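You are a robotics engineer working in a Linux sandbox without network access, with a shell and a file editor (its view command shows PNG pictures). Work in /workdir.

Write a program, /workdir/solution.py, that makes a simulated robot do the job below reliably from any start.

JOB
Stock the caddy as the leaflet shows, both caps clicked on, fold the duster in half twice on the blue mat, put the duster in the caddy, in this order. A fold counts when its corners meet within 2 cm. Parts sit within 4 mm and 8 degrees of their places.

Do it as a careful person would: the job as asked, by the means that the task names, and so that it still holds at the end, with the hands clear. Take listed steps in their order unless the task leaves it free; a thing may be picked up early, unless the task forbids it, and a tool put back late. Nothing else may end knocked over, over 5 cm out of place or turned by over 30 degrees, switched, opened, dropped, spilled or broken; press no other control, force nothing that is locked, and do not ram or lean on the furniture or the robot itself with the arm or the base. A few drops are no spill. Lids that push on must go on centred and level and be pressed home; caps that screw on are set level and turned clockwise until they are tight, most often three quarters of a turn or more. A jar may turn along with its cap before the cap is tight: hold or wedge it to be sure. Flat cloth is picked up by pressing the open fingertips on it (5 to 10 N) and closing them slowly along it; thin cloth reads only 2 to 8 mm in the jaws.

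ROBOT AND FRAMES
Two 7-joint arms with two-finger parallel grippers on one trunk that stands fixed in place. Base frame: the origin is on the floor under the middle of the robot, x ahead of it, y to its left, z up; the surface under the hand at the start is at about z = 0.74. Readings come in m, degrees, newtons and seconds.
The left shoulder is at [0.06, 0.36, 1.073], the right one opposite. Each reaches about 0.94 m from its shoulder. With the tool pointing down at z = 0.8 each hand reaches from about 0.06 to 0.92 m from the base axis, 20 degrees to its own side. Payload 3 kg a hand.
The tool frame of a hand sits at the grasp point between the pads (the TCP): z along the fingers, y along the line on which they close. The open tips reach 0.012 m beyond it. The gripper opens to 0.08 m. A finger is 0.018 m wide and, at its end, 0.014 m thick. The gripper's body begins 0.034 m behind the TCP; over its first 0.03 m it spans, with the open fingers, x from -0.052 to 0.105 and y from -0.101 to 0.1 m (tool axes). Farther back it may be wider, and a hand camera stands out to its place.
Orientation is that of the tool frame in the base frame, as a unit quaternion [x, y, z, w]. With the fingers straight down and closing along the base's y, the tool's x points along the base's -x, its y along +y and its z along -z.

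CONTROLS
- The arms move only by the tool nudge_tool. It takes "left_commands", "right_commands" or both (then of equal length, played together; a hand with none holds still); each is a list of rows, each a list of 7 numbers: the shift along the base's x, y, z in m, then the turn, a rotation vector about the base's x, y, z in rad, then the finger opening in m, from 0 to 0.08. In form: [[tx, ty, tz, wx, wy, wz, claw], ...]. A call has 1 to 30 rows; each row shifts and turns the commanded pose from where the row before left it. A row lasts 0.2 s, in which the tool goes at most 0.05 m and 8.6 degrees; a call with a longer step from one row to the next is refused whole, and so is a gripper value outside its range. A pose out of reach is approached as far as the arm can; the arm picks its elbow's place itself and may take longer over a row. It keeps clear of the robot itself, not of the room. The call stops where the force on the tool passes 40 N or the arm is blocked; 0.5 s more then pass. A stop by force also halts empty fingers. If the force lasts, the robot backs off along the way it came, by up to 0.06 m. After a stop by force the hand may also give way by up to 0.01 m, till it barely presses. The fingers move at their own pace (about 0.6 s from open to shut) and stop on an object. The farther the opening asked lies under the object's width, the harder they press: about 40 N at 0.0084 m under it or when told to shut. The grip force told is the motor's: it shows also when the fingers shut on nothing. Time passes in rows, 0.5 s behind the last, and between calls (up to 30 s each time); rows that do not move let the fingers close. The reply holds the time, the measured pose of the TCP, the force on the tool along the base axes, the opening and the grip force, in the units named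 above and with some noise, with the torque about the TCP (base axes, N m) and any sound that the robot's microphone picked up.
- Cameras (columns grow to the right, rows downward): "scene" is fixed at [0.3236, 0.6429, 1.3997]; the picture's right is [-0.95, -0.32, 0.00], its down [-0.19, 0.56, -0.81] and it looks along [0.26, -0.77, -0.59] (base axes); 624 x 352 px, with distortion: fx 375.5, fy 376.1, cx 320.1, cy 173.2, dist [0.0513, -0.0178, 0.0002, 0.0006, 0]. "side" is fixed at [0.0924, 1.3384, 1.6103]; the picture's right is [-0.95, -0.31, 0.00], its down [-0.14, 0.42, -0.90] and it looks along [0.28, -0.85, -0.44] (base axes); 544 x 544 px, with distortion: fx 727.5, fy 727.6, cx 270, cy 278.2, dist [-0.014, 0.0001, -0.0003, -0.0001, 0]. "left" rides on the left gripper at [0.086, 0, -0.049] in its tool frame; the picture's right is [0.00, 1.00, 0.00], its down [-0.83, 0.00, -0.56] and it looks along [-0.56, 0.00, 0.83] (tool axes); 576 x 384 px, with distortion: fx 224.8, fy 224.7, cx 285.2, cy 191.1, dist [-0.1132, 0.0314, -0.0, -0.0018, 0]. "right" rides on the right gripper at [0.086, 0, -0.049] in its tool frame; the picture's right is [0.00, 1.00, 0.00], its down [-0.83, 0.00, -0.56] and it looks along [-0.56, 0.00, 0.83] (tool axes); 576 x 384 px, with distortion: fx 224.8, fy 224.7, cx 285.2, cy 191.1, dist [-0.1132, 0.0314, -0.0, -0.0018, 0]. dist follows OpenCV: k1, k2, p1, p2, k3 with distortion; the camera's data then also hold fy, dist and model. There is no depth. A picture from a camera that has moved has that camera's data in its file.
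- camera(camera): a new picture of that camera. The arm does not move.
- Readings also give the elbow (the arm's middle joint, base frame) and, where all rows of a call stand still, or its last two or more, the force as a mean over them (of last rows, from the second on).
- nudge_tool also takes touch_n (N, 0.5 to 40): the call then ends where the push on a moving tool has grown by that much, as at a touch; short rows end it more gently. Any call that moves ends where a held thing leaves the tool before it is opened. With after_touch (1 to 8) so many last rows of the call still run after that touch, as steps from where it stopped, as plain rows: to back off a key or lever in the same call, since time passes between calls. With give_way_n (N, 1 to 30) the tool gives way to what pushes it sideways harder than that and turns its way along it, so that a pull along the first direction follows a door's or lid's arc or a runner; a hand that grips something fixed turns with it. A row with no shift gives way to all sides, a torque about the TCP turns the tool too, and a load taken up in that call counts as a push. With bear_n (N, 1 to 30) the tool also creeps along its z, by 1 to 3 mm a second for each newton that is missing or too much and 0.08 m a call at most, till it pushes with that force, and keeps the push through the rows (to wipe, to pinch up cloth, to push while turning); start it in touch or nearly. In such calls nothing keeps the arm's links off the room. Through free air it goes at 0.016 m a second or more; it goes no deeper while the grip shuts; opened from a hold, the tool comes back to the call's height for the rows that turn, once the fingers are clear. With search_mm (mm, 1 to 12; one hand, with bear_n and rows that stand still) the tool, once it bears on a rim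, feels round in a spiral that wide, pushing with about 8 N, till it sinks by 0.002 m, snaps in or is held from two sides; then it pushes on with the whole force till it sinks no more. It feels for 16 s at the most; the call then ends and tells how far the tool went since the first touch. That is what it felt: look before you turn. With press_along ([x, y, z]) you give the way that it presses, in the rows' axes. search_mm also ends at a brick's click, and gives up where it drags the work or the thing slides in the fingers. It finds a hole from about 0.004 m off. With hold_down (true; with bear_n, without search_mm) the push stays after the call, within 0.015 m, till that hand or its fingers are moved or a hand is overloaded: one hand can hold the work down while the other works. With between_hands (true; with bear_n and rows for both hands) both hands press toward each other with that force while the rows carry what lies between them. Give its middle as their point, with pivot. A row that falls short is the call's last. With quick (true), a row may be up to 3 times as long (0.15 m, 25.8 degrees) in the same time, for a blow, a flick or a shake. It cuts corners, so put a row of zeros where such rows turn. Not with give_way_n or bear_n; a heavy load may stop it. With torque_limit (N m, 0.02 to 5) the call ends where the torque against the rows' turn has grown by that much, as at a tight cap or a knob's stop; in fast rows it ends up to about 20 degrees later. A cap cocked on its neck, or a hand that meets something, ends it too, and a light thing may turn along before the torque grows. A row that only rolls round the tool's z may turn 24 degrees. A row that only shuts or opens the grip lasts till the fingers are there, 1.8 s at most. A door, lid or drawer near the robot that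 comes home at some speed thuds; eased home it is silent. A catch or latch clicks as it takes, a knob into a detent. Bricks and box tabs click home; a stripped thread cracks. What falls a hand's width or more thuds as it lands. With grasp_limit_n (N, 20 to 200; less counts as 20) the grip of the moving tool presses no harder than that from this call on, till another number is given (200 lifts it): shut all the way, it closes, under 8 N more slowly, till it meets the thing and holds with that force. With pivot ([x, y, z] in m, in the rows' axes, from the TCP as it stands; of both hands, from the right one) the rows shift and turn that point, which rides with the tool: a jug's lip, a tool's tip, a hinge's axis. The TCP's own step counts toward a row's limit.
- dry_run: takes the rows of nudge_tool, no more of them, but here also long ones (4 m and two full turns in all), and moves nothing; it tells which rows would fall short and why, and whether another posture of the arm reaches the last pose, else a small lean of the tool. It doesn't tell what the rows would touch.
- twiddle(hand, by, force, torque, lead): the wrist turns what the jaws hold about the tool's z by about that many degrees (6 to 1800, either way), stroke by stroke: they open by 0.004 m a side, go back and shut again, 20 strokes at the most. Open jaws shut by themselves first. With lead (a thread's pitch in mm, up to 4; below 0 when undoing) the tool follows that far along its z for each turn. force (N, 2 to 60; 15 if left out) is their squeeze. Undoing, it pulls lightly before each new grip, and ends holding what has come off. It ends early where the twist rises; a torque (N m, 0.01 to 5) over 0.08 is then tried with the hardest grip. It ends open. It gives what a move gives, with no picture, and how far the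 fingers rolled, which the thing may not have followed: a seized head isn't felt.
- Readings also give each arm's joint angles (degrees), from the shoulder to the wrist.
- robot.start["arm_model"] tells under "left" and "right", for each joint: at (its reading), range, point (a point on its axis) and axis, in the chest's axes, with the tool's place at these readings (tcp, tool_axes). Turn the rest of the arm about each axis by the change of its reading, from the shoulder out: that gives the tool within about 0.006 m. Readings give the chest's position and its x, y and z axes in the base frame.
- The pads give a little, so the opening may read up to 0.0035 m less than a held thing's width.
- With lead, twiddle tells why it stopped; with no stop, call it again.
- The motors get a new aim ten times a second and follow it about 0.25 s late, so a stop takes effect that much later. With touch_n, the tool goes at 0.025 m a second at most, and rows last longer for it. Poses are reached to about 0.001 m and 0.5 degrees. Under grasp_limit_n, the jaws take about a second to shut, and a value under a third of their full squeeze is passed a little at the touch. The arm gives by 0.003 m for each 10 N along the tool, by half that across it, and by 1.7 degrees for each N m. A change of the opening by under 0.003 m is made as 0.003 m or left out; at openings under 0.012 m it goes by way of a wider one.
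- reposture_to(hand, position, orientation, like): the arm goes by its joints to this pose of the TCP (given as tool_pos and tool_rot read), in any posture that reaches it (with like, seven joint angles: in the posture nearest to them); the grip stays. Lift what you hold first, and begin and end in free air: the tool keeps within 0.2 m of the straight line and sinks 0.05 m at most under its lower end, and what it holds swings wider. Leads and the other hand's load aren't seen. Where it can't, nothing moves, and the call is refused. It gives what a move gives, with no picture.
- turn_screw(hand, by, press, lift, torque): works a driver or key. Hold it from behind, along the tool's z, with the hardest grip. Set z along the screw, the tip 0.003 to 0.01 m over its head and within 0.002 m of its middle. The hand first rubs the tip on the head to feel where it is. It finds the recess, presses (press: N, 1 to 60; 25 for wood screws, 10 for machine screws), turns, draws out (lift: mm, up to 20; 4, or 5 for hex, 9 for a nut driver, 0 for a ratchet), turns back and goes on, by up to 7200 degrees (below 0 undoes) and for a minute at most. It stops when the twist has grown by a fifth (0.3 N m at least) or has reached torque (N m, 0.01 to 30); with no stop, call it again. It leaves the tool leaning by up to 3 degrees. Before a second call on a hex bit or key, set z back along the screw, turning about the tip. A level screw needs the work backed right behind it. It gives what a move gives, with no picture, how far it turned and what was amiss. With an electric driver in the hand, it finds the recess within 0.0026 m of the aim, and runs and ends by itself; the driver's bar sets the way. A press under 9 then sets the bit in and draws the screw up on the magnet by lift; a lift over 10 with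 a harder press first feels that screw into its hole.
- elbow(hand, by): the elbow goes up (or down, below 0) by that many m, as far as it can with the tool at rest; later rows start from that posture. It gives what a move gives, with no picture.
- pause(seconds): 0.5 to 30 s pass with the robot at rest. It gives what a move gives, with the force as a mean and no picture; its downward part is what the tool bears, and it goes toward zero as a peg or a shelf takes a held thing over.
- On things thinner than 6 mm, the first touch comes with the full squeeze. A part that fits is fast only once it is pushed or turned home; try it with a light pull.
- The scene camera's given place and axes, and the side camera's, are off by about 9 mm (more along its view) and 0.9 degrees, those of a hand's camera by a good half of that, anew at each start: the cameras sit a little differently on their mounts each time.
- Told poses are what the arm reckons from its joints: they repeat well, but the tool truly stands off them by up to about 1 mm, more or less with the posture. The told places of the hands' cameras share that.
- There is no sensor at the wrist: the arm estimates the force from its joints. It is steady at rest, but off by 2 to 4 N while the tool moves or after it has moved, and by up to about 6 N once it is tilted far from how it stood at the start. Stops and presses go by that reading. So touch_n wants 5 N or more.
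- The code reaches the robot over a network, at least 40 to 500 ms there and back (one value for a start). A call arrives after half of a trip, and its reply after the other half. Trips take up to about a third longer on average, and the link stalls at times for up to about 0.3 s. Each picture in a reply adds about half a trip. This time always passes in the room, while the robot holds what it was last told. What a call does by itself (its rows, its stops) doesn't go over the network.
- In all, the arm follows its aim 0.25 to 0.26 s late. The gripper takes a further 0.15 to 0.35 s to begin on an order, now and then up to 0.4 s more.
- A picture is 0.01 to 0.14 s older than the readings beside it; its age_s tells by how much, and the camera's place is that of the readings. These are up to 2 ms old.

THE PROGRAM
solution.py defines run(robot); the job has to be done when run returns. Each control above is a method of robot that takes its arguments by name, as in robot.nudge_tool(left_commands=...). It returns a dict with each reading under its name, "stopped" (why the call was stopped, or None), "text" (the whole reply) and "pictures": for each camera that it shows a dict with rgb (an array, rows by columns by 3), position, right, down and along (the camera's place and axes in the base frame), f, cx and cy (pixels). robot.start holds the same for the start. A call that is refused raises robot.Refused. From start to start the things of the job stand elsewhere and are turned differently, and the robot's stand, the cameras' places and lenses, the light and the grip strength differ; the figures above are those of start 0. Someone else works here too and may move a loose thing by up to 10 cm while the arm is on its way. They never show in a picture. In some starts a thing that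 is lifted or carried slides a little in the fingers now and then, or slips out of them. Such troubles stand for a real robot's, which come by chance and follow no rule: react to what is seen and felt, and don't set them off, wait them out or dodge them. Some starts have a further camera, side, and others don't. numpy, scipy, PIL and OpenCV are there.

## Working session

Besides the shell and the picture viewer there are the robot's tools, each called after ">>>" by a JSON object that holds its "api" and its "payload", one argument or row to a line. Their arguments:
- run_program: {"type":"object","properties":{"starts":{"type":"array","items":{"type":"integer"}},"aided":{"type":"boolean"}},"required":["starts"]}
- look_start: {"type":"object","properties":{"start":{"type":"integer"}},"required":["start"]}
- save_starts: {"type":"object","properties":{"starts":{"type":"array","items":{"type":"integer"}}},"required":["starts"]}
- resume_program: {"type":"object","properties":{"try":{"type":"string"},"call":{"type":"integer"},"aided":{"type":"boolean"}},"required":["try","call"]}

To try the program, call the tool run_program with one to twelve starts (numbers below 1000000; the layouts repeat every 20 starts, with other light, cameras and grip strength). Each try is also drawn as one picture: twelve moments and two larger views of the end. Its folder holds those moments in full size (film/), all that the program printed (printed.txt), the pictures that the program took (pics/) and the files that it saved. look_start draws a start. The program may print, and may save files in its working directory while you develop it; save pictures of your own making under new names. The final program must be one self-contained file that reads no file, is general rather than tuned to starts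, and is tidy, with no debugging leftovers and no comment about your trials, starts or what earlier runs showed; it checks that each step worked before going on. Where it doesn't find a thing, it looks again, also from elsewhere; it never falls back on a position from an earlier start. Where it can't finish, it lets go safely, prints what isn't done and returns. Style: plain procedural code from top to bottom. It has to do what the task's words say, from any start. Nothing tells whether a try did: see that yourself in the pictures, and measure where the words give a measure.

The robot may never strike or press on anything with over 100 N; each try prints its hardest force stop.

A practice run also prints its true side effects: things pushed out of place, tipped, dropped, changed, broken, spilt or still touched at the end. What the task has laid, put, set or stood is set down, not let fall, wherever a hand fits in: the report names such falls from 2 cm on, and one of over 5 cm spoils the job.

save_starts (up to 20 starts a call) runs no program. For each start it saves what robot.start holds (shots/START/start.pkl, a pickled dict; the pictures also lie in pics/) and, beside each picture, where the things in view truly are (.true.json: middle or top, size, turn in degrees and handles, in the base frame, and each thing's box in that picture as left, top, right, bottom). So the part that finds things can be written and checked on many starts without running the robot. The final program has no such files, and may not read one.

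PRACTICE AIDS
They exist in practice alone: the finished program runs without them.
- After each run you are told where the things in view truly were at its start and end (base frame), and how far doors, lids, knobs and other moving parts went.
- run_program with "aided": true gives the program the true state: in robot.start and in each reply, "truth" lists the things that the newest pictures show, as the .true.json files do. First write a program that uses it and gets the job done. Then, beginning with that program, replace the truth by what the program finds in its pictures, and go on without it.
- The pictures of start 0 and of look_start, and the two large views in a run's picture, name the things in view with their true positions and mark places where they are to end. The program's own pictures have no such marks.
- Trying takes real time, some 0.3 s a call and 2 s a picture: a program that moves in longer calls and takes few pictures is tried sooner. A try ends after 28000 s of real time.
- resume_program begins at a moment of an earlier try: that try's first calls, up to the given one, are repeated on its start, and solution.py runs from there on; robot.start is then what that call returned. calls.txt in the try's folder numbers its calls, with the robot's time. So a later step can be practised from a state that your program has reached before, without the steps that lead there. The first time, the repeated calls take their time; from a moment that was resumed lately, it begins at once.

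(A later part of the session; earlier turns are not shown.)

```bash
cd /workdir && cat src/a_motion.py src/b_vision.py
```

```text
"""Stocks the cleaning caddy, spreads and folds the duster and lays it in the caddy."""
import cv2
import numpy as np
from scipy import ndimage
from scipy.optimize import least_squares
from scipy.spatial.transform import Rotation

TABLE = 0.74
UP = np.array([0.0, 0.0, 1.0])
DOWN = Rotation.from_quat([0, 1, 0, 0])
OPEN = 0.08
TIP = 0.012                      # from the TCP to the fingertips
HANDS = ("left", "right")
SHOULDERS = {"left": np.array([0.06, 0.36, 1.073]), "right": np.array([0.06, -0.36, 1.073])}


# ---------------------------------------------------------------- moving the hands

def at(xy, height):
    """The point that lies so high above the table."""
    return np.array([xy[0], xy[1], TABLE + height])


def unit(v):
    return np.asarray(v, float) / max(np.linalg.norm(v), 1e-9)


def heading(degrees):
    return np.array([np.cos(np.radians(degrees)), np.sin(np.radians(degrees))])


def bearing(v):
    return np.degrees(np.arctan2(v[1], v[0]))


def wrap(degrees, period=360):
    return (degrees + period / 2) % period - period / 2


def facing(yaw, lean=0.0, roll=0.0):
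    """Fingers down and the camera looking toward yaw; lean swings the fingertips that way."""
    return Rotation.from_euler("ZYX", [yaw, -lean, roll], degrees=True) * DOWN


def tool_pos(job, hand):
    return np.array(job["now"][hand + "_tool_pos"])


def tool_rot(job, hand):
    return Rotation.from_quat(job["now"][hand + "_tool_rot"])


def tool_angles(job, hand):
    """The yaw, lean and roll that facing() takes."""
    yaw, pitch, roll = (tool_rot(job, hand) * DOWN.inv()).as_euler("ZYX", degrees=True)
    middle = middle_yaw(hand, tool_pos(job, hand))
    return np.array([middle + wrap(yaw - middle), -pitch, roll])


def middle_yaw(hand, place):
    """The yaw at which the last joint is in the middle of its range."""
    return bearing(place[:2] - SHOULDERS[hand][:2]) + (45 if hand == "right" else -45)


def jaw_width(job, hand):
    return job["now"][hand + "_gripper_width"]


def tool_force(job, hand):
    return np.array(job["now"][hand + "_wrist_force"])


def play(job, rows, **options):
    """Plays rows ({hand: rows}) in as many calls as it takes; returns why they stopped, or None."""
    count = len(next(iter(rows.values())))
    for first in range(0, count, 30):
        commands = {hand + "_commands": [[float(v) for v in row] for row in own[first:first + 30]]
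                    for hand, own in rows.items()}
        job["now"] = job["robot"].nudge_tool(**commands, **options)
        for hand in rows:
            job["claw"][hand] = commands[hand + "_commands"][-1][6]
        job["heard"] += str(job["now"].get("heard", ""))
        if job["now"]["stopped"]:
            return job["now"]["stopped"]
    return None


def follow(job, paths, step=0.04, claw=None, rest=0, **options):
    """Leads the hands together through their waypoints, {hand: [(place, angles or None), ...]}."""
    rows = {hand: [] for hand in paths}
    place = {hand: tool_pos(job, hand) for hand in paths}
    angles = {hand: tool_angles(job, hand) for hand in paths}
    opening = {hand: job["claw"][hand] if claw is None else claw for hand in paths}
    for leg in zip(*paths.values()):
        shift, turn = {}, {}
        for hand, (goal, goal_angles) in zip(paths, leg):
            shift[hand] = goal - place[hand]
            turn[hand] = np.zeros(3)
            if goal_angles is not None:
                turn[hand] = np.append(goal_angles, [0, 0])[:3] - angles[hand]
        count = int(max(max(np.linalg.norm(shift[h]) / step, np.abs(turn[h]).sum() / 8.2) for h in paths)) + 1
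        for hand in paths:
            for _ in range(count):
                before = facing(*angles[hand])
                angles[hand] = angles[hand] + turn[hand] / count
                swing = (facing(*angles[hand]) * before.inv()).as_rotvec()
                rows[hand].append([*shift[hand] / count, *swing, opening[hand]])
            place[hand] = place[hand] + shift[hand]
    for hand in paths:
        rows[hand] += [[0] * 6 + [opening[hand]]] * rest
    return play(job, rows, **options)


def move(job, hand, place, angles=None, **options):
    return follow(job, {hand: [(np.asarray(place, float), angles)]}, **options)


def shift(job, hand, by, **options):
    return move(job, hand, tool_pos(job, hand) + by, **options)


def set_claw(job, hands, opening, rows=2, **options):
    return play(job, {hand: [[0] * 6 + [opening]] * rows for hand in hands}, **options)


def tuck_elbow(job, hand):
    """Brings the elbow back where it has swung to a side; the tool stays."""
    outward = 1 if hand == "right" else -1
    joints = np.array(job["now"][hand + "_joint angles"], float)
    if -28 < outward * joints[2] < 9:
        return None
    joints[[0, 2]] += (joints[2] + 12 * outward) * np.array([1, -1])
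    try:
        job["now"] = job["robot"].reposture_to(hand=hand, position=tool_pos(job, hand).tolist(),
                                               orientation=tool_rot(job, hand).as_quat().tolist(), like=joints.tolist())
    except job["robot"].Refused:
        return None
    return job["now"]["stopped"]


# ---------------------------------------------------------------- pictures

CAMERA_PLACE = np.array([0.086, 0.0, -0.0487])   # of a hand's camera, in the tool frame
CAMERA_TURN = Rotation.from_euler("ZYX", [90, 0, -34.23], degrees=True)

# log(red / green) and log(blue / green) of each colour, and how far each may stray
TINTS = {
    "blue": (-0.25, 0.20, 0.08, 0.08), "grey": (0.02, -0.05, 0.10, 0.12),
    "teal": (-0.48, 0.08, 0.17, 0.09), "lilac": (-0.14, 0.19, 0.06, 0.09),
    "green": (-0.70, -0.43, 0.27, 0.18), "red": (1.05, 0.08, 0.45, 0.22),
    "orange": (0.68, -0.90, 0.22, 0.40),
}


def make_view(job, camera, picture):
    """A picture with its camera's place and its colours balanced on the blue mat."""
    rgb = picture["rgb"].astype(np.float32)
    logs = np.log(cv2.GaussianBlur(rgb, (0, 0), 1.0) + 4)
    tint = logs[..., ::2] - logs[..., 1:2]
    light = logs.mean(axis=2)
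    bluish = (tint[..., 0] < -0.12) & (tint[..., 1] > 0.08)
    if bluish.mean() > 0.04:
        job["balance"][camera] = (np.median(tint[bluish], axis=0) - TINTS["blue"][:2], np.median(light[bluish]))
    cast, mat_light = job["balance"].get(camera, (0.0, np.median(light)))
    tint = (tint - cast).astype(np.float32)
    light = light - mat_light
    masks = {name: 1 / (1 + (((tint[..., 0] - a) / da) ** 2 + ((tint[..., 1] - b) / db) ** 2) ** 2)
             for name, (a, b, da, db) in TINTS.items()}
    masks["white"] = masks["grey"] * np.clip((light + 0.45) / 0.4, 0, 1)
    masks["dark"] = masks["grey"] * np.clip(-light / 0.25, 0, 1)
    masks["yellow"] = (np.clip((-0.3 - tint[..., 1]) / 0.2, 0, 1) * (tint[..., 0] > -0.05)
                       * (tint[..., 0] < 0.05 - 0.3 * tint[..., 1]))
    masks["black"] = np.clip((-0.35 - light) / 0.3, 0, 1) * (np.abs(tint - (0.1, -0.05)).max(axis=2) < 0.22)
    masks["edge"] = cv2.GaussianBlur(np.minimum(ndimage.gaussian_gradient_magnitude(light, 1.0) / 0.03, 1), (0, 0), 1.5)
    told = {"place": np.array(picture["position"], float),
            "axes": np.array([picture["right"], picture["down"], picture["along"]], float)}
    lens = np.array([[picture["f"], 0, picture["cx"]], [0, picture.get("fy", picture["f"]), picture["cy"]], [0, 0, 1]])
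    view = {"told": told, "lens": lens, "dist": np.array(picture.get("dist", np.zeros(5)), float),
            "smooth": cv2.GaussianBlur(rgb, (0, 0), 0.7), "tint": tint, "light": light, "masks": masks}
    view = mounted(view, job["mount"][camera])
    masks["seen"] = clear_of_fingers(job, camera, view)
    return view


def mounted(view, mount):
    """The view with its camera shifted (mm) and turned (degrees) on its mount."""
    told = view["told"]
    return {**view, "place": told["place"] + mount[:3] / 1000 @ told["axes"],
            "axes": Rotation.from_rotvec(mount[3:], degrees=True).as_matrix() @ told["axes"]}


def clear_of_fingers(job, hand, view):
    """1 where the hand's own fingers are not in its camera's way."""
    clear = np.ones(view["light"].shape, np.float32)
    half = jaw_width(job, hand) / 2
    for side in (-1, 1):
        finger = [(x, side * (half + y), z) for x in (-0.011, 0.011)
                  for y, z in ((-0.001, 0.014), (0.016, 0.014), (0.03, -0.04), (-0.001, -0.04))]
        outline = project(view, tool_pos(job, hand) + tool_rot(job, hand).apply(finger))
        cv2.fillConvexPoly(clear, cv2.convexHull(outline.astype(np.int32)), 0)
    return clear


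def look(job, hand):
    """A new view of the hand's camera, whose place also tells where the tool has come to rest."""
    picture = job["robot"].camera(camera=hand)["pictures"][hand]
    turn = Rotation.from_matrix(np.array([picture["right"], picture["down"], picture["along"]], float).T) * CAMERA_TURN.inv()
    job["now"] = {**job["now"], hand + "_tool_pos": picture["position"] - turn.apply(CAMERA_PLACE), hand + "_tool_rot": turn.as_quat()}
    return make_view(job, hand, picture)


def project(view, points):
    """The pixels of points; those behind or far beside the camera land outside the picture."""
    local = (points - view["place"]) @ view["axes"].T
    depth = np.maximum(local[..., 2], 1e-4)
    x, y = np.clip(local[..., 0] / depth, -3, 3), np.clip(local[..., 1] / depth, -3, 3)
    k1, k2, p1, p2, k3 = view["dist"]
    rr = x * x + y * y
    gain = 1 + rr * (k1 + rr * (k2 + rr * k3))
    lens = view["lens"]
    return np.stack([lens[0, 0] * (x * gain + 2 * p1 * x * y + p2 * (rr + 2 * x * x)) + lens[0, 2],
                     lens[1, 1] * (y * gain + 2 * p2 * x * y + p1 * (rr + 2 * y * y)) + lens[1, 2]], axis=-1)


def sample(image, pixels):
    """The image's values at a two-dimensional array of pixels, 0 outside it."""
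    pixels = pixels.astype(np.float32)
    return np.concatenate([cv2.remap(image, pixels[i:i + 30000], None, cv2.INTER_LINEAR)
                           for i in range(0, len(pixels), 30000)])


def placed(points, poses):
    """Points of a thing (heights from the table) at each of its poses (x, y, yaw)."""
    points, poses = np.asarray(points, float), np.asarray(poses, float)[..., None, :]
    cos, sin = np.cos(np.radians(poses[..., 2])), np.sin(np.radians(poses[..., 2]))
    x = poses[..., 0] + cos * points[:, 0] - sin * points[:, 1]
    y = poses[..., 1] + sin * points[:, 0] + cos * points[:, 1]
    return np.stack([x, y, np.broadcast_to(TABLE + points[:, 2], x.shape)], axis=-1)


def grid(*ranges):
    return np.stack(np.meshgrid(*ranges, indexing="ij"), axis=-1).reshape(-1, len(ranges)).astype(float)


def colour_match(view, pattern):
    """How well a pattern, [(colour, points for each pose), ...], shows at each pose, and how much is in sight."""
    match, sight = 1.0, 1.0
    for colour, points in pattern:
        pixels = project(view, points)
        seen = sample(view["masks"]["seen"], pixels)
        shown = (sample(view["masks"][colour.removeprefix("not ")], pixels) * seen).sum(axis=1) / (seen.sum(axis=1) + 1e-3)
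        if colour.startswith("not "):
            match = match * (1 - shown)
        else:
            match, sight = match * shown, np.minimum(sight, seen.mean(axis=1))
    return match ** (2 / len(pattern)), sight


def best_pose(rate, middle, span, step, rounds=3):
    """The best rated pose on a grid that is refined round by round, and its rating."""
    middle, span, step = (np.array(v, float) for v in (middle, span, step))
    for _ in range(rounds):
        poses = middle + grid(*[s * np.arange(-round(w / s), round(w / s) + 1) for w, s in zip(span, step)])
        rating = rate(poses)
        near_best = (rating >= 0.99 * rating.max()) & np.all(np.abs(poses - poses[rating.argmax()]) <= 3 * step, axis=1)
        middle, span, step = poses[near_best].mean(axis=0), np.minimum(span, 1.2 * step), 0.4 * step
    return middle, rating.max()


def find_pattern(views, pattern, middle, span, step, rounds=3):
    def rate(poses):
        posed = [(colour, placed(points, poses)) for colour, points in pattern]
        match, sight = np.array([colour_match(view, posed) for view in views]).transpose(1, 0, 2)
        return (match * sight).sum(axis=0) / np.maximum(sight.sum(axis=0), 0.5)
    return best_pose(rate, middle, span, step, rounds)


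def nearby_edges(view, points, tangents, visible, reach):
    """For each point of an outline the picture's edge next to it: its pixel, normal and weight."""
    pixels = project(view, points)
    along = project(view, points + 1e-4 * tangents) - pixels
    along /= np.linalg.norm(along, axis=1, keepdims=True) + 1e-12
    normals = along[:, ::-1] * (1, -1)
    steps = np.arange(-reach - 1, reach + 1.01, 0.25)
    lines = pixels[:, None] + steps[:, None] * normals[:, None]
    colours = sum(sample(view["smooth"], lines + k * along[:, None]) for k in (-1.5, 0, 1.5)) / 3
    slope = ndimage.gaussian_filter1d(colours, 2.0, axis=1, order=1, mode="nearest") * 4
    grey = slope.mean(axis=2, keepdims=True)
    strength = np.sqrt(grey[..., 0] ** 2 + 4 * ((slope - grey) ** 2).sum(axis=2))
    peaks = (strength >= np.roll(strength, 1, 1)) & (strength >= np.roll(strength, -1, 1)) & (np.abs(steps) <= reach)
    best = (strength * peaks * np.exp(-0.5 * (steps / reach) ** 2)).argmax(axis=1).clip(1, len(steps) - 2)
    before, top, after = (strength[np.arange(len(best)), best + k] for k in (-1, 0, 1))
    offset = steps[best] + 0.125 * np.clip((after - before) / np.maximum(2 * top - before - after, 1e-6), -1, 1)
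    height, width = view["light"].shape
    inside = np.all((lines[:, [0, -1]] > 2) & (lines[:, [0, -1]] < (width - 3, height - 3)), axis=(1, 2))
    weights = np.clip((top - 1.0) / 3, 0, 1) * peaks.any(axis=1) * inside * visible
    return pixels + offset[:, None] * normals, normals, weights, inside * visible


def fit_outlines(outlines, start, spread, reaches=(5, 3, 2)):
    """Fits values so that outlines(values), [(view, points, tangents, visible), ...], lie on edges.

    Returns the values and the share of the outlines in sight that found an edge."""
    values = start = np.array(start, float)

    def misses(trial):
        return np.concatenate([((project(view, points) - pixels) * normals).sum(axis=1)
                               for (view, points, _, _), (pixels, normals, _, _) in zip(outlines(trial), edges)])

    def costs(scaled):
        miss = misses(start + scaled * spread)
        soft = reach / 4
        return np.append(weights * np.sign(miss) * soft * np.sqrt(np.log1p((miss / soft) ** 2)), 0.5 * scaled)

    for reach in reaches:
        edges = [nearby_edges(*outline, reach) for outline in outlines(values)]
        weights = np.concatenate([edge[2] for edge in edges])
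        values = start + spread * least_squares(costs, (values - start) / spread, method="lm", max_nfev=150).x
    in_sight = sum(edge[3].sum() for edge in edges)
    return values, ((np.abs(misses(values)) < 1.0) & (weights > 0.1)).sum() / max(in_sight, 20)
```

```bash
cd /workdir && cat src/e_cloth.py src/f_fold.py
```

```text
# ---------------------------------------------------------------- spreading the duster

PINCH = 0.03                     # the opening with which the fingertips are set on the cloth
WIDE_PINCH = 0.044
ANY_TURN = (0, 25, -25, 45, -45, 70, -70, 90, -90, 135, -135, 180)


def work_line(job):
    """How far from the mat's right edge the middle of the free part of the mat lies."""
    caddy = placed(grid((BLOCK_HALF[0], TRAY_MIDDLE - BLOCK_HALF[1]), (-BLOCK_HALF[1], BLOCK_HALF[1]), 0), job["caddy"])
    return max((on_mat(job, caddy)[:, 1].max() + MAT_SIZE[1]) / 2, MAT_SIZE[1] - 0.18)


def work_front(job):
    """How far from the mat's near edge the spread duster is to begin."""
    return np.clip(on_mat(job, job["leaflet"])[0] - 0.35, 0.035, max(0.05, 0.31 - job["mat"][0]))


def park(job, hand):
    """Takes a hand out of the other's way."""
    if hand == "left":
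        place = at((0.45, max(mat_point(job, 0, MAT_SIZE[1])[1] + 0.22, 0.38)), 0.3)
    else:
        place = at((0.45, job["mat"][1] + 0.14), 0.3)
    if np.linalg.norm(tool_pos(job, hand) - place) > 0.05:
        travel(job, hand, place, -70 if hand == "left" else 45)


def area_of(outline):
    return cv2.contourArea(outline.astype(np.float32), True)


def duster_outline(job, view, height=0.002):
    """The duster's outline, anticlockwise in steps of 2 mm, or None."""
    ahead, left = np.arange(-0.1, 0.62, 0.001), np.arange(-0.02, 0.9, 0.001)
    pixels = project(view, placed(grid(ahead, left, height), job["mat"])).reshape(len(ahead), len(left), 2)
    yellow = sample(view["masks"]["yellow"], pixels) > 0.5
    yellow = cv2.morphologyEx(yellow.astype(np.uint8), cv2.MORPH_OPEN, np.ones((3, 3)))
    yellow = cv2.morphologyEx(yellow, cv2.MORPH_CLOSE, np.ones((5, 5)))
    contour = max(cv2.findContours(yellow, cv2.RETR_EXTERNAL, cv2.CHAIN_APPROX_NONE)[0], key=cv2.contourArea, default=None)
    if contour is None or cv2.contourArea(contour) < 3000:
        return None
    line = placed(np.c_[ahead[contour[:, 0, 1]], left[contour[:, 0, 0]], np.zeros(len(contour))], job["mat"])[:, :2]
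    line = ndimage.gaussian_filter1d(line[::int(np.sign(area_of(line)))], 1.5, axis=0, mode="wrap")
    along = np.cumsum(np.linalg.norm(line - np.roll(line, 1, axis=0), axis=1))
    steps = np.arange(0, along[-1], 0.002)
    return np.c_[np.interp(steps, along, line[:, 0], period=along[-1]), np.interp(steps, along, line[:, 1], period=along[-1])]


def look_down(job, xy, height):
    """A view with the right hand's camera straight above this place."""
    angles = (165, -24)
    return look_from(job, xy - facing(*angles).apply(CAMERA_PLACE)[:2], height, *angles)


def see_duster(job, height=0.33):
    """The duster's outline as seen from above it."""
    park(job, "left")
    for _ in range(5):
        job["claw"]["right"] = OPEN
        view = look_down(job, job["duster"], height)
        outline = duster_outline(job, view)
        if outline is None:
            job["duster"] = mat_point(job, 0.2, 0.6 if on_mat(job, job["duster"])[1] < 0.4 else 0.25)
            continue
        job["duster"] = (outline.min(axis=0) + outline.max(axis=0)) / 2
        job["view"], job["outline"] = view, outline
        if np.linalg.norm(job["duster"] - view["place"][:2]) < 0.07:
            report(job, outline)
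            return outline
    raise RuntimeError("the duster was not found")


def tips_of(outline):
    """The outline's outward corners, each with how much it looks like a corner of the cloth itself."""
    def turning(reach):
        before, after = outline - np.roll(outline, reach, axis=0), np.roll(outline, -reach, axis=0) - outline
        return wrap(bearing(after.T) - bearing(before.T)), after - before

    (near, _), (middle, inward), (far, _) = turning(5), turning(11), turning(20)
    sharp = near + middle
    tips = []
    for index in np.flatnonzero((sharp == ndimage.maximum_filter1d(sharp, 15, mode="wrap")) & (middle > 25)):
        square = np.exp(-((middle[index] - 88) / 22) ** 2 - ((far[index] - middle[index] - 3) / 25) ** 2
                        - (max(middle[index] - near[index] - 8, 0) / 20) ** 2)
        tips.append({"index": index, "place": outline[index], "inward": unit(inward[index]), "turn": middle[index],
                     "corner": max(square, 0.45 * np.clip((middle[index] - 40) / 60, 0, 1))})
    return tips


def pair_merit(outline, first, second):
    """How much it promises to lift the duster by two tips, the second of which follows the first."""
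    chord = second["place"] - first["place"]
    between = np.roll(outline, -first["index"], axis=0)[:(second["index"] - first["index"]) % len(outline) + 1]
    bulge = (between - first["place"]) @ heading(bearing(chord) - 90)
    length = np.linalg.norm(chord)
    straight = np.exp(-(bulge.max() / 0.012) ** 2 - (bulge.min() / 0.025) ** 2)
    corners = first["corner"] + second["corner"] + 2 * first["corner"] * second["corner"]
    return (0.1 < length < 0.275) * (0.15 + corners) * (0.25 + straight) * (0.1 + length)


def within_reach(hand, place, angles):
    """The angles, tilted toward or away from the shoulder as far as it takes to reach the place."""
    across = np.append(heading(bearing(place - SHOULDERS[hand]) - 90), 0)
    options = []
    for tilt in (0, 8, -8, 16, -16, 24, -24, 32, 40):
        yaw, pitch, roll = (Rotation.from_rotvec(tilt * across, degrees=True) * facing(*angles) * DOWN.inv()).as_euler("ZYX", degrees=True)
        options.append(np.array([angles[0] + wrap(yaw - angles[0]), -pitch, roll]))
    return max(options, key=lambda option: min(spare_reach(hand, place, option), 0.012))


def plan_hands(job, spots, yaws, opening, turns=(0, 180)):
    """The cost and the angles with which the hands best work at their spots, near their yaws; None if they cannot."""
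    points, options = obstacles(job), {}
    for hand, spot in spots.items():
        place, options[hand] = at(spot, TIP), []
        for turn, lean in grid(turns, (0, 10, 20, -10, -20, -30)):
            off_middle = wrap(yaws[hand] + turn - middle_yaw(hand, place))
            angles = np.array([middle_yaw(hand, place) + off_middle, lean, 0])
            if (min(spare_reach(hand, place + rise * UP, angles) for rise in (0, 0.08)) > 0.005
                    and room_around(job, hand, place, angles, opening, points) > 0.008):
                askew = abs(turn if len(spots) == 2 else wrap(turn, 180))
                options[hand].append((askew / 90 + abs(lean) / 60 + abs(off_middle) / 2000, angles))
        options[hand].sort(key=lambda option: option[0])
    if len(spots) == 1:
        return next(((cost, {hand: angles}) for cost, angles in options[hand]), None)
    plans = []
    for left_cost, left in options["left"][:20]:
        balls = arm_balls("left", at(spots["left"], TIP), left)
        for right_cost, right in options["right"][:20]:
            gap = clearance("right", at(spots["right"], TIP), right, opening, balls)
            if gap > 0.01:
                plans.append((left_cost + right_cost + 25 * max(0.03 - gap, 0), {"left": left, "right": right}))
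    return min(plans, key=lambda plan: plan[0], default=None)


def plan_one_hand(job, spot, yaw, opening, turns=(0, 180)):
    """The hand that best works alone at the spot and its angles, or None."""
    plans = [(plan[0] + 0.2 * (hand == "left"), hand, plan[1][hand]) for hand in HANDS
             if (plan := plan_hands(job, {hand: spot}, {hand: yaw}, opening, turns))]
    return min(plans, key=lambda plan: plan[0])[1:] if plans else None


def hover_over(job, spots, angles, opening):
    """Brings the hands just above their spots, and the other one out of the way; returns whether they got there."""
    for hand in HANDS:
        if hand not in spots:
            park(job, hand)
    for hand in sorted(spots, reverse=True):
        first = beside(spots["left"], spots["right"]) if hand == "left" and len(spots) == 2 else spots[hand]
        if travel(job, hand, at(first, 0.1), angles[hand], opening):
            return False
    follow(job, {hand: [(at(spot, height), angles[hand]) for height in (0.1, 0.04)] for hand, spot in spots.items()}, step=0.025)
    return all(np.linalg.norm(tool_pos(job, hand)[:2] - spot) < 0.006 for hand, spot in spots.items())


def beside(left, right):
    """Where the left hand waits while the right one comes or goes."""
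    away = left + 0.12 * unit(unit(left - right) + (0, 1)) - SHOULDERS["left"][:2]
    return SHOULDERS["left"][:2] + unit(away) * np.clip(np.linalg.norm(away), 0.36, 0.76)


def press_on(job, hands, force, **options):
    """Sets the fingertips on the cloth with this force."""
    follow(job, {hand: [(at(tool_pos(job, hand), TIP + 0.001), None)] for hand in hands}, step=0.005, touch_n=6)
    play(job, {hand: [[0] * 6 + [job["claw"][hand]]] * 5 for hand in hands}, bear_n=force, **options)


def lift_to(job, hands, height, **options):
    follow(job, {hand: [(at(tool_pos(job, hand), height), None)] for hand in hands}, **options)


def pinch(job, spots, angles, opening):
    """Pinches up the cloth at the spots; returns whether every hand has got hold of it."""
    if not hover_over(job, spots, angles, opening):
        return False
    for deeper in (0, 0.006, 0.012):
        empty = [hand for hand in spots if not holds_cloth(job, hand)]
        if not empty:
            break
        if deeper:
            follow(job, {hand: [(at(spots[hand] + deeper * unit(job["duster"] - spots[hand]), 0.04), None)] for hand in empty},
                   claw=opening + deeper, rest=2)
        press_on(job, empty, 8)
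        closing = [[0] * 6 + [width] for width in np.linspace(opening + deeper, 0, 6)[1:]]
        play(job, {hand: closing for hand in empty}, bear_n=8, grasp_limit_n=200)
        lift_to(job, empty, 0.03, step=0.01, rest=2)
        print("  pinched", job["now"]["clock"], [jaw_width(job, hand) for hand in spots])
    return all(holds_cloth(job, hand) for hand in spots)


def holds_cloth(job, hand):
    return job["claw"][hand] == 0 and jaw_width(job, hand) > 0.0008


def let_go(job, hands, opening=PINCH):
    set_claw(job, hands, opening)
    lift_to(job, hands, max(0.08, *(tool_pos(job, hand)[2] - TABLE for hand in hands)), step=0.02)


def withdraw(job, hands):
    if len(hands) == 2:
        move(job, "left", at(beside(*(tool_pos(job, hand)[:2] for hand in HANDS)), max(0.12, tool_pos(job, "left")[2] - TABLE)))
    park(job, "left")


def lay_out(job, hands):
    """Lifts the held duster till it hangs free, and draws it toward the robot while it sinks onto the mat."""
    angles = {hand: tool_angles(job, hand) for hand in hands}
    middle, line = np.mean([tool_pos(job, hand)[:2] for hand in hands], axis=0), work_line(job)
    offsets = {hand: tool_pos(job, hand)[:2] - middle for hand in hands}
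    both = len(hands) == 2
    turn = wrap(job["mat"][2] + 90 - bearing(offsets["left"])) if both else 0
    length = 0.27 if both else 0.34
    front = work_front(job)
    far = min(on_mat(job, job["leaflet"])[0] - 0.03, front + 0.11 + length)

    def poses(centre, height, share=1):
        legs = {}
        for hand in hands:
            place = at(centre + placed([(*offsets[hand], 0)], (0, 0, share * turn))[0, :2], height)
            yaw = np.clip(angles[hand][0] + share * turn, *middle_yaw(hand, place) + np.array([-115, 115]))
            legs[hand] = place, within_reach(hand, place, np.array([yaw, *angles[hand][1:]]))
        return legs

    def go(way, **options):
        return follow(job, {hand: [legs[hand] for legs in way] for hand in hands}, **options)

    start = mat_point(job, front + 0.2, line)
    go([poses(middle, 0.2, 0)] + [poses(middle + k * (start - middle), length + 0.06, k) for k in (0, 0.25, 0.5, 0.75, 1)], step=0.03)
    if both:
        offsets = {hand: 0.123 * unit(offset) for hand, offset in offsets.items()}
        go([poses(start, length + 0.06)], step=0.003, touch_n=6)
        half = np.linalg.norm(tool_pos(job, "left") - tool_pos(job, "right")) / 2 - 0.003
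        offsets = {hand: half * unit(offset) for hand, offset in offsets.items()}
        print("  stretched", round(2 * half, 3), [jaw_width(job, hand) for hand in hands], [tool_force(job, hand)[1] for hand in hands])
    go([poses(mat_point(job, far, line), length + 0.04)], step=0.03, rest=4)
    go([poses(mat_point(job, ahead, line), height) for ahead, height in
        ((far - 0.01, length), (front + length - 0.05, length - 0.05), (front + 0.025, 0.028))], step=0.025)
    job["duster"] = mat_point(job, front + length / 2, line)


def spot_inside(outline, place, depth=0.023):
    """The point nearest to the place that lies so deep inside the outline, or as deep as it can."""
    spots = place + grid(*[np.arange(-0.06, 0.061, 0.002)] * 2)
    depths = np.array([cv2.pointPolygonTest(outline.astype(np.float32), tuple(spot), True) for spot in spots])
    return spots[np.argmin(np.linalg.norm(spots - place, axis=1) + 4 * np.maximum(depth - depths, 0))]


def choose_grip(job, outline):
    """Where the hands are to take hold of the duster next, and with which angles."""
    tips = tips_of(outline)
    for tip in tips:
        tip["spot"] = spot_inside(outline, tip["place"])
        tip["trust"] = 0.4 ** sum(np.linalg.norm(tip["spot"] - spot) < 0.02 for spot in job["misses"])
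    pairs = sorted(((pair_merit(outline, first, second) * first["trust"] * second["trust"], i, k)
                    for i, first in enumerate(tips) for k, second in enumerate(tips)), reverse=True)
    plans = []
    for merit, i, k in pairs[:6]:
        for left, right in ((tips[i]["spot"], tips[k]["spot"]), (tips[k]["spot"], tips[i]["spot"])):
            way, spots = bearing(left - right), {"left": left, "right": right}
            if merit > max([0.06] + [plan[0] for plan in plans]) and abs(wrap(way - 90)) < 110:
                plan = plan_hands(job, spots, {"left": way + 180, "right": way}, PINCH, ANY_TURN)
                if plan:
                    plans.append((merit / (1 + 0.2 * plan[0] + 0.002 * abs(wrap(way - 90))), spots, plan[1]))
    print(" pairs", [round(float(m), 2) for m, i, k in pairs[:3]], [round(float(plan[0]), 2) for plan in plans])
    if plans:
        return max(plans, key=lambda plan: plan[0])[1:]
    middle = outline.mean(axis=0)
    for tip in sorted(tips, key=lambda tip: -tip["trust"] * (tip["corner"] + 8 * np.linalg.norm(tip["place"] - middle))):
        plan = plan_one_hand(job, tip["spot"], bearing(tip["inward"]), PINCH, ANY_TURN)
        if plan:
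            return {plan[0]: tip["spot"]}, {plan[0]: plan[1]}
    raise RuntimeError("the duster is out of reach")


def corners_of(outline):
    """Where the four sides of the outline meet: near right, far right, far left, near left."""
    box = cv2.boxPoints(cv2.minAreaRect(outline.astype(np.float32))).astype(float)
    box = box[::int(np.sign(area_of(box)))]
    box = np.roll(box, -np.argmax([unit(side)[0] for side in np.roll(box, -1, axis=0) - box]), axis=0)
    lines = []
    for start, end in zip(box, np.roll(box, -1, axis=0)):
        way = bearing(end - start)
        share = (outline - start) @ heading(way) / np.linalg.norm(end - start)
        inward = (outline - start) @ heading(way + 90)
        side = outline[(np.abs(share - 0.5) < 0.36) & (inward < inward.max() / 2)]
        side = side if len(side) > 5 else np.array([start, end])
        dx, dy, x, y = cv2.fitLine(1000 * side.astype(np.float32), cv2.DIST_HUBER, 0, 0.01, 0.01).ravel()
        lines.append((-dy, dx, (dx * y - dy * x) / 1000))
    lines = np.array(lines, float)
    return np.array([np.linalg.lstsq(lines[[i - 1, i], :2], lines[[i - 1, i], 2], rcond=None)[0] for i in range(4)])


def sides_of(corners):
    """The lengths of the right, far, left and near side."""
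    return np.linalg.norm(np.roll(corners, -1, axis=0) - corners, axis=1)


def missing_at(outline, corners):
    """How far each corner lies outside the outline."""
    return np.array([-cv2.pointPolygonTest(outline.astype(np.float32), tuple(corner), True) for corner in corners])


def rolled(angles, way, roll):
    """The angles rolled so that the finger that lies toward way is the higher one."""
    return np.array([*angles[:2], roll * np.sign(heading(angles[0] + 90) @ way)])


def sweep(job, ends, ways, angles):
    """One finger holds the cloth while the other strokes it out to its edge, which turns back what lies folded over."""
    starts = {hand: ends[hand] - OPEN * ways[hand] for hand in ends}
    follow(job, {hand: [(at(starts[hand], 0.06), rolled(angles[hand], ways[hand], 1.5))] for hand in ends}, claw=0.012, rest=2)
    lift_to(job, ends, 0.03)
    press_on(job, ends, 4)
    play(job, {hand: [[*0.0034 * ways[hand], 0, 0, 0, 0, opening] for opening in np.linspace(0.0188, OPEN, 10)]
               + [[0] * 6 + [OPEN]] for hand in ends}, bear_n=4)
    lift_to(job, ends, 0.07, step=0.02)


def smooth(job, end, way):
    """Strokes the cloth out to this point of its edge with one hand."""
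    spot = end - 0.06 * way
    plan = plan_one_hand(job, spot, bearing(way) + 90, OPEN)
    if plan:
        hand, angles = plan
        park(job, HANDS[hand == "left"])
        if not travel(job, hand, at(spot, 0.08), angles, 0.012):
            sweep(job, {hand: end}, {hand: way}, {hand: angles})


def smooth_corners(job, corners, which):
    for i in which:
        smooth(job, corners[i], unit(unit(corners[i] - corners[i - 1]) + unit(corners[i] - corners[i - 3])))


def lies_spread(job, outline, ears):
    """Whether the duster lies open and square to the mat, with no more than so much missing at its corners."""
    corners = corners_of(outline)
    sides = sides_of(corners)
    askew = wrap(bearing((np.roll(corners, -1, axis=0) - corners).T) - job["mat"][2], 90)
    print("  spread?", (1000 * sides).round(), askew.round(), (1000 * missing_at(outline, corners)).round())
    return (sides.min() > 0.225 and sides[1::2].min() > 0.25 and np.abs(askew).max() < 15 and np.ptp(askew) < 7
            and area_of(outline) > 0.9 * area_of(corners) and np.all(missing_at(outline, corners) < ears))


def spread_duster(job):
    """Lifts and lays out the duster until it lies flat; returns its outline."""
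    for _ in range(ROUNDS):
        outline = see_duster(job)
        if lies_spread(job, outline, 0.034):
            corners = corners_of(outline)
            sides, ears = sides_of(corners), np.flatnonzero(missing_at(outline, corners) > 0.007)
            hems = [(near, far) for near, far, side in ((0, 1, 0), (3, 2, 2)) if sides[side] < sides[1::2].mean() - 0.009]
            for near, far in hems:
                smooth(job, corners[near] + 0.012 * unit(corners[3 - near] - corners[near]), unit(corners[near] - corners[far]))
            smooth_corners(job, corners, ears)
            if hems or len(ears):
                outline = see_duster(job)
            if lies_spread(job, outline, 0.009):
                return outline
        spots, angles = choose_grip(job, outline)
        draw(job, outline, spots, angles)
        if pinch(job, spots, angles, PINCH):
            lay_out(job, list(spots))
            job["misses"] = []
        else:
            job["misses"] += [spot for hand, spot in spots.items() if not holds_cloth(job, hand)]
        let_go(job, spots)
        withdraw(job, spots)
    raise RuntimeError("the duster does not lie flat")


# ---------------------------------------------------------------- folding the duster and putting it away

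def carry_over(job, goal, way):
    """Leads the held edge in an arch to the goal and lets it fall forward there; returns whether it got there."""
    start, angles = tool_pos(job, "right")[:2], tool_angles(job, "right")
    path = []
    for k, height, roll in ((0.25, 0.068, 0), (0.55, 0.096, -8), (0.82, 0.063, -18), (1, 0.021, -25)):
        leaning = rolled(angles, way, roll)
        path.append((at(start + k * (goal - start), height) - facing(*leaning).apply(TIP * UP), leaning))
    follow(job, {"right": path}, step=0.02)
    shot(job, "right")
    arrived = holds_cloth(job, "right")
    set_claw(job, ["right"], 0.024)
    shift(job, "right", tool_rot(job, "right").apply(-0.06 * UP), step=0.015)
    return arrived


def fold_once(job, outline):
    """Lifts the flat duster by its middle line and draws it onto the mat doubled; returns whether it is folded in half."""
    corners = corners_of(outline)
    right, left = corners[:2].mean(axis=0), corners[2:].mean(axis=0)
    width, way = np.linalg.norm(left - right), bearing(left - right)
    spots = {hand: end + 0.02 * side * heading(way) + 0.004 * heading(way + 90) for hand, end, side in (("left", left, -1), ("right", right, 1))}
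    plan = plan_hands(job, spots, {"left": way + 180, "right": way}, WIDE_PINCH, (0, 15, -15))
    done = plan is not None and pinch(job, spots, plan[1], WIDE_PINCH)
    if done:
        first, line = max(-0.05, 0.27 - job["mat"][0]), work_line(job)
        last = min(first + 0.26, on_mat(job, job["leaflet"])[0] - 0.08)
        paths = {}
        for hand, side in (("left", 1), ("right", -1)):
            angles = plan[1][hand] + (job["mat"][2] + 90 - way, 0, 0)
            places = [at(mat_point(job, first + k * (last - first), line + side * (width / 2 - 0.02)), height)
                      for k, height in ((0, 0.16), (0, 0.135), (0.45, 0.112), (0.72, 0.085), (1, 0.028))]
            paths[hand] = [(at(spots[hand], 0.16), None)] + [(place, within_reach(hand, place, angles)) for place in places]
        follow(job, {hand: path[:2] for hand, path in paths.items()}, step=0.02, rest=4)
        shot(job, "right")
        follow(job, {hand: path[2:] for hand, path in paths.items()}, step=0.015)
        job["duster"] = mat_point(job, last - 0.06, line)
    let_go(job, HANDS)
    withdraw(job, HANDS)
    return done and has_size(see_duster(job), width / 2, width, 0.012)


def has_size(outline, depth, width, leeway):
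    """Whether the outline is a rectangle of this size."""
    corners = corners_of(outline)
    return np.abs(sides_of(corners) - (depth, width, depth, width)).max() < leeway and missing_at(outline, corners).max() < leeway + 0.005


def scoop(job, hand, edge, inward, angles, depth=0.045):
    """One finger holds the cloth down while the other pushes all layers of its edge up against it."""
    def pose(opening):
        roll = min(np.degrees(0.0028 / (opening + 0.014)), 5)
        return at(edge + (depth - opening / 2) * inward, -opening / 2 * np.radians(roll)), rolled(angles, inward, roll)

    openings = np.linspace(depth + 0.008, 0.004, 11)
    poses = [pose(opening) for opening in openings]
    if not hover_over(job, {hand: poses[0][0][:2]}, {hand: poses[0][1]}, openings[0]):
        return False
    press_on(job, [hand], 8)
    rows = [[*(after[0] - before[0]), *(facing(*after[1]) * facing(*before[1]).inv()).as_rotvec(), opening]
            for before, after, opening in zip(poses, poses[1:], openings[1:])]
    play(job, {hand: [[0] * 6 + [openings[0]]] * 3 + rows + [[0] * 7]}, bear_n=8, grasp_limit_n=200)
    lift_to(job, [hand], 0.06, step=0.02, rest=3)
    print("  scooped", jaw_width(job, hand))
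    return holds_cloth(job, hand)


def drag_top(job, spot, by):
    """Draws the top layer along under the shut fingertips."""
    plan = plan_hands(job, {"right": spot}, {"right": 0}, 0.012, ANY_TURN)
    if plan and hover_over(job, {"right": spot}, plan[1], 0.012):
        press_on(job, ["right"], 4)
        play(job, {"right": [[*by / 6, 0, 0, 0, 0, 0.012]] * 6}, bear_n=4)
        lift_to(job, ["right"], 0.07, step=0.02)


def fold_again(job, outline):
    """Lays the right end of the once folded duster on its left end; returns whether it is folded in four."""
    corners = corners_of(outline)
    right, left = corners[:2].mean(axis=0), corners[2:].mean(axis=0)
    way, half = unit(left - right), sides_of(corners).sum() / 6
    plan = plan_hands(job, {"right": right + 0.03 * way}, {"right": bearing(way) - 90}, OPEN)
    done = plan is not None and scoop(job, "right", right, way, plan[1]["right"]) and carry_over(job, left - 0.054 * way, way)
    let_go(job, ["right"])
    job["duster"] = left - half / 2 * way
    if not done or not has_size(see_duster(job), half, half, 0.03):
        return False
    corners = corners_of(job["outline"])
    for share in (0.5, 0.09):
        smooth(job, corners[3] + share * (corners[2] - corners[3]), way)
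    corners = corners_of(see_duster(job))
    short = 2 * (sides_of(corners)[3] - half + 0.002)
    print("short", short)
    if short > 0.006:
        drag_top(job, corners[3] - (short + 0.02) * way + 0.025 * unit(corners[2] - corners[3]), short * way)
    return has_size(see_duster(job), half, half, 0.03)


def plan_entry(job):
    """The way along which the duster is best drawn into the tray, where the hand ends and its angles there."""
    points, tray = obstacles(job), placed([(TRAY_MIDDLE - 0.004, 0, 0)], job["caddy"])[0, :2]
    plans = []
    for turn, lean, roll in grid((0, 90, 180, 270), (0, -12, -24, -35), (0, 8, -8, 15, -15)):
        off = wrap(job["caddy"][2] + turn - job["mat"][2] + 90)
        if abs(off) < 60:
            way, angles = heading(job["caddy"][2] + turn), np.array([job["mat"][2] + 90 + off, lean, roll])
            end = tray + 0.054 * way - facing(*angles).apply(TIP * UP)[:2]
            room = min(room_around(job, "right", at(end - back * way, height), angles, 0.05, points)
                       for back, height in ((0, 0.028), (0.04, 0.05), (0.08, 0.06), (0.13, 0.06), (0, 0.12)))
            overhang = max(0.08 - on_mat(job, tray - 0.24 * way)[0], 0)
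            plans.append((min(room, 0.012) - 0.2 * overhang - 1e-4 * (abs(lean) + abs(roll)), way, end, angles))
    print("  entry", max(plans, key=lambda plan: plan[0]))
    return max(plans, key=lambda plan: plan[0])[1:]


def draw_into_tray(job, outline):
    """Takes the folded duster by its last fold, where all layers are joined, and draws it over the rim into the tray."""
    corners = corners_of(outline)
    yaw = bearing(corners[1] - corners[0]) + 90
    spot = corners[:2].mean(axis=0) + 0.011 * heading(yaw)
    way, end, angles = plan_entry(job)
    plan = plan_hands(job, {"right": spot}, {"right": yaw}, 0.05, (0, 15, -15))
    if plan is None or not hover_over(job, {"right": spot}, plan[1], 0.05):
        return
    press_on(job, ["right"], 8)
    play(job, {"right": [[0] * 6 + [opening] for opening in np.linspace(0.05, 0, 10)]}, bear_n=8, grasp_limit_n=200)
    lift_to(job, ["right"], 0.05, step=0.01, rest=2)
    print("  took", jaw_width(job, "right"))
    if holds_cloth(job, "right"):
        lead = np.clip((end - spot) @ way - 0.05, 0.09, 0.26)
        path = [(at(end - back * way, height), angles) for back, height in ((lead, 0.06), (0.09, 0.06), (0, 0.035), (0, 0.024))]
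        follow(job, {"right": path}, step=0.01)
        job["duster"] = tool_pos(job, "right")[:2] - 0.06 * way
    let_go(job, ["right"], 0.05)
```

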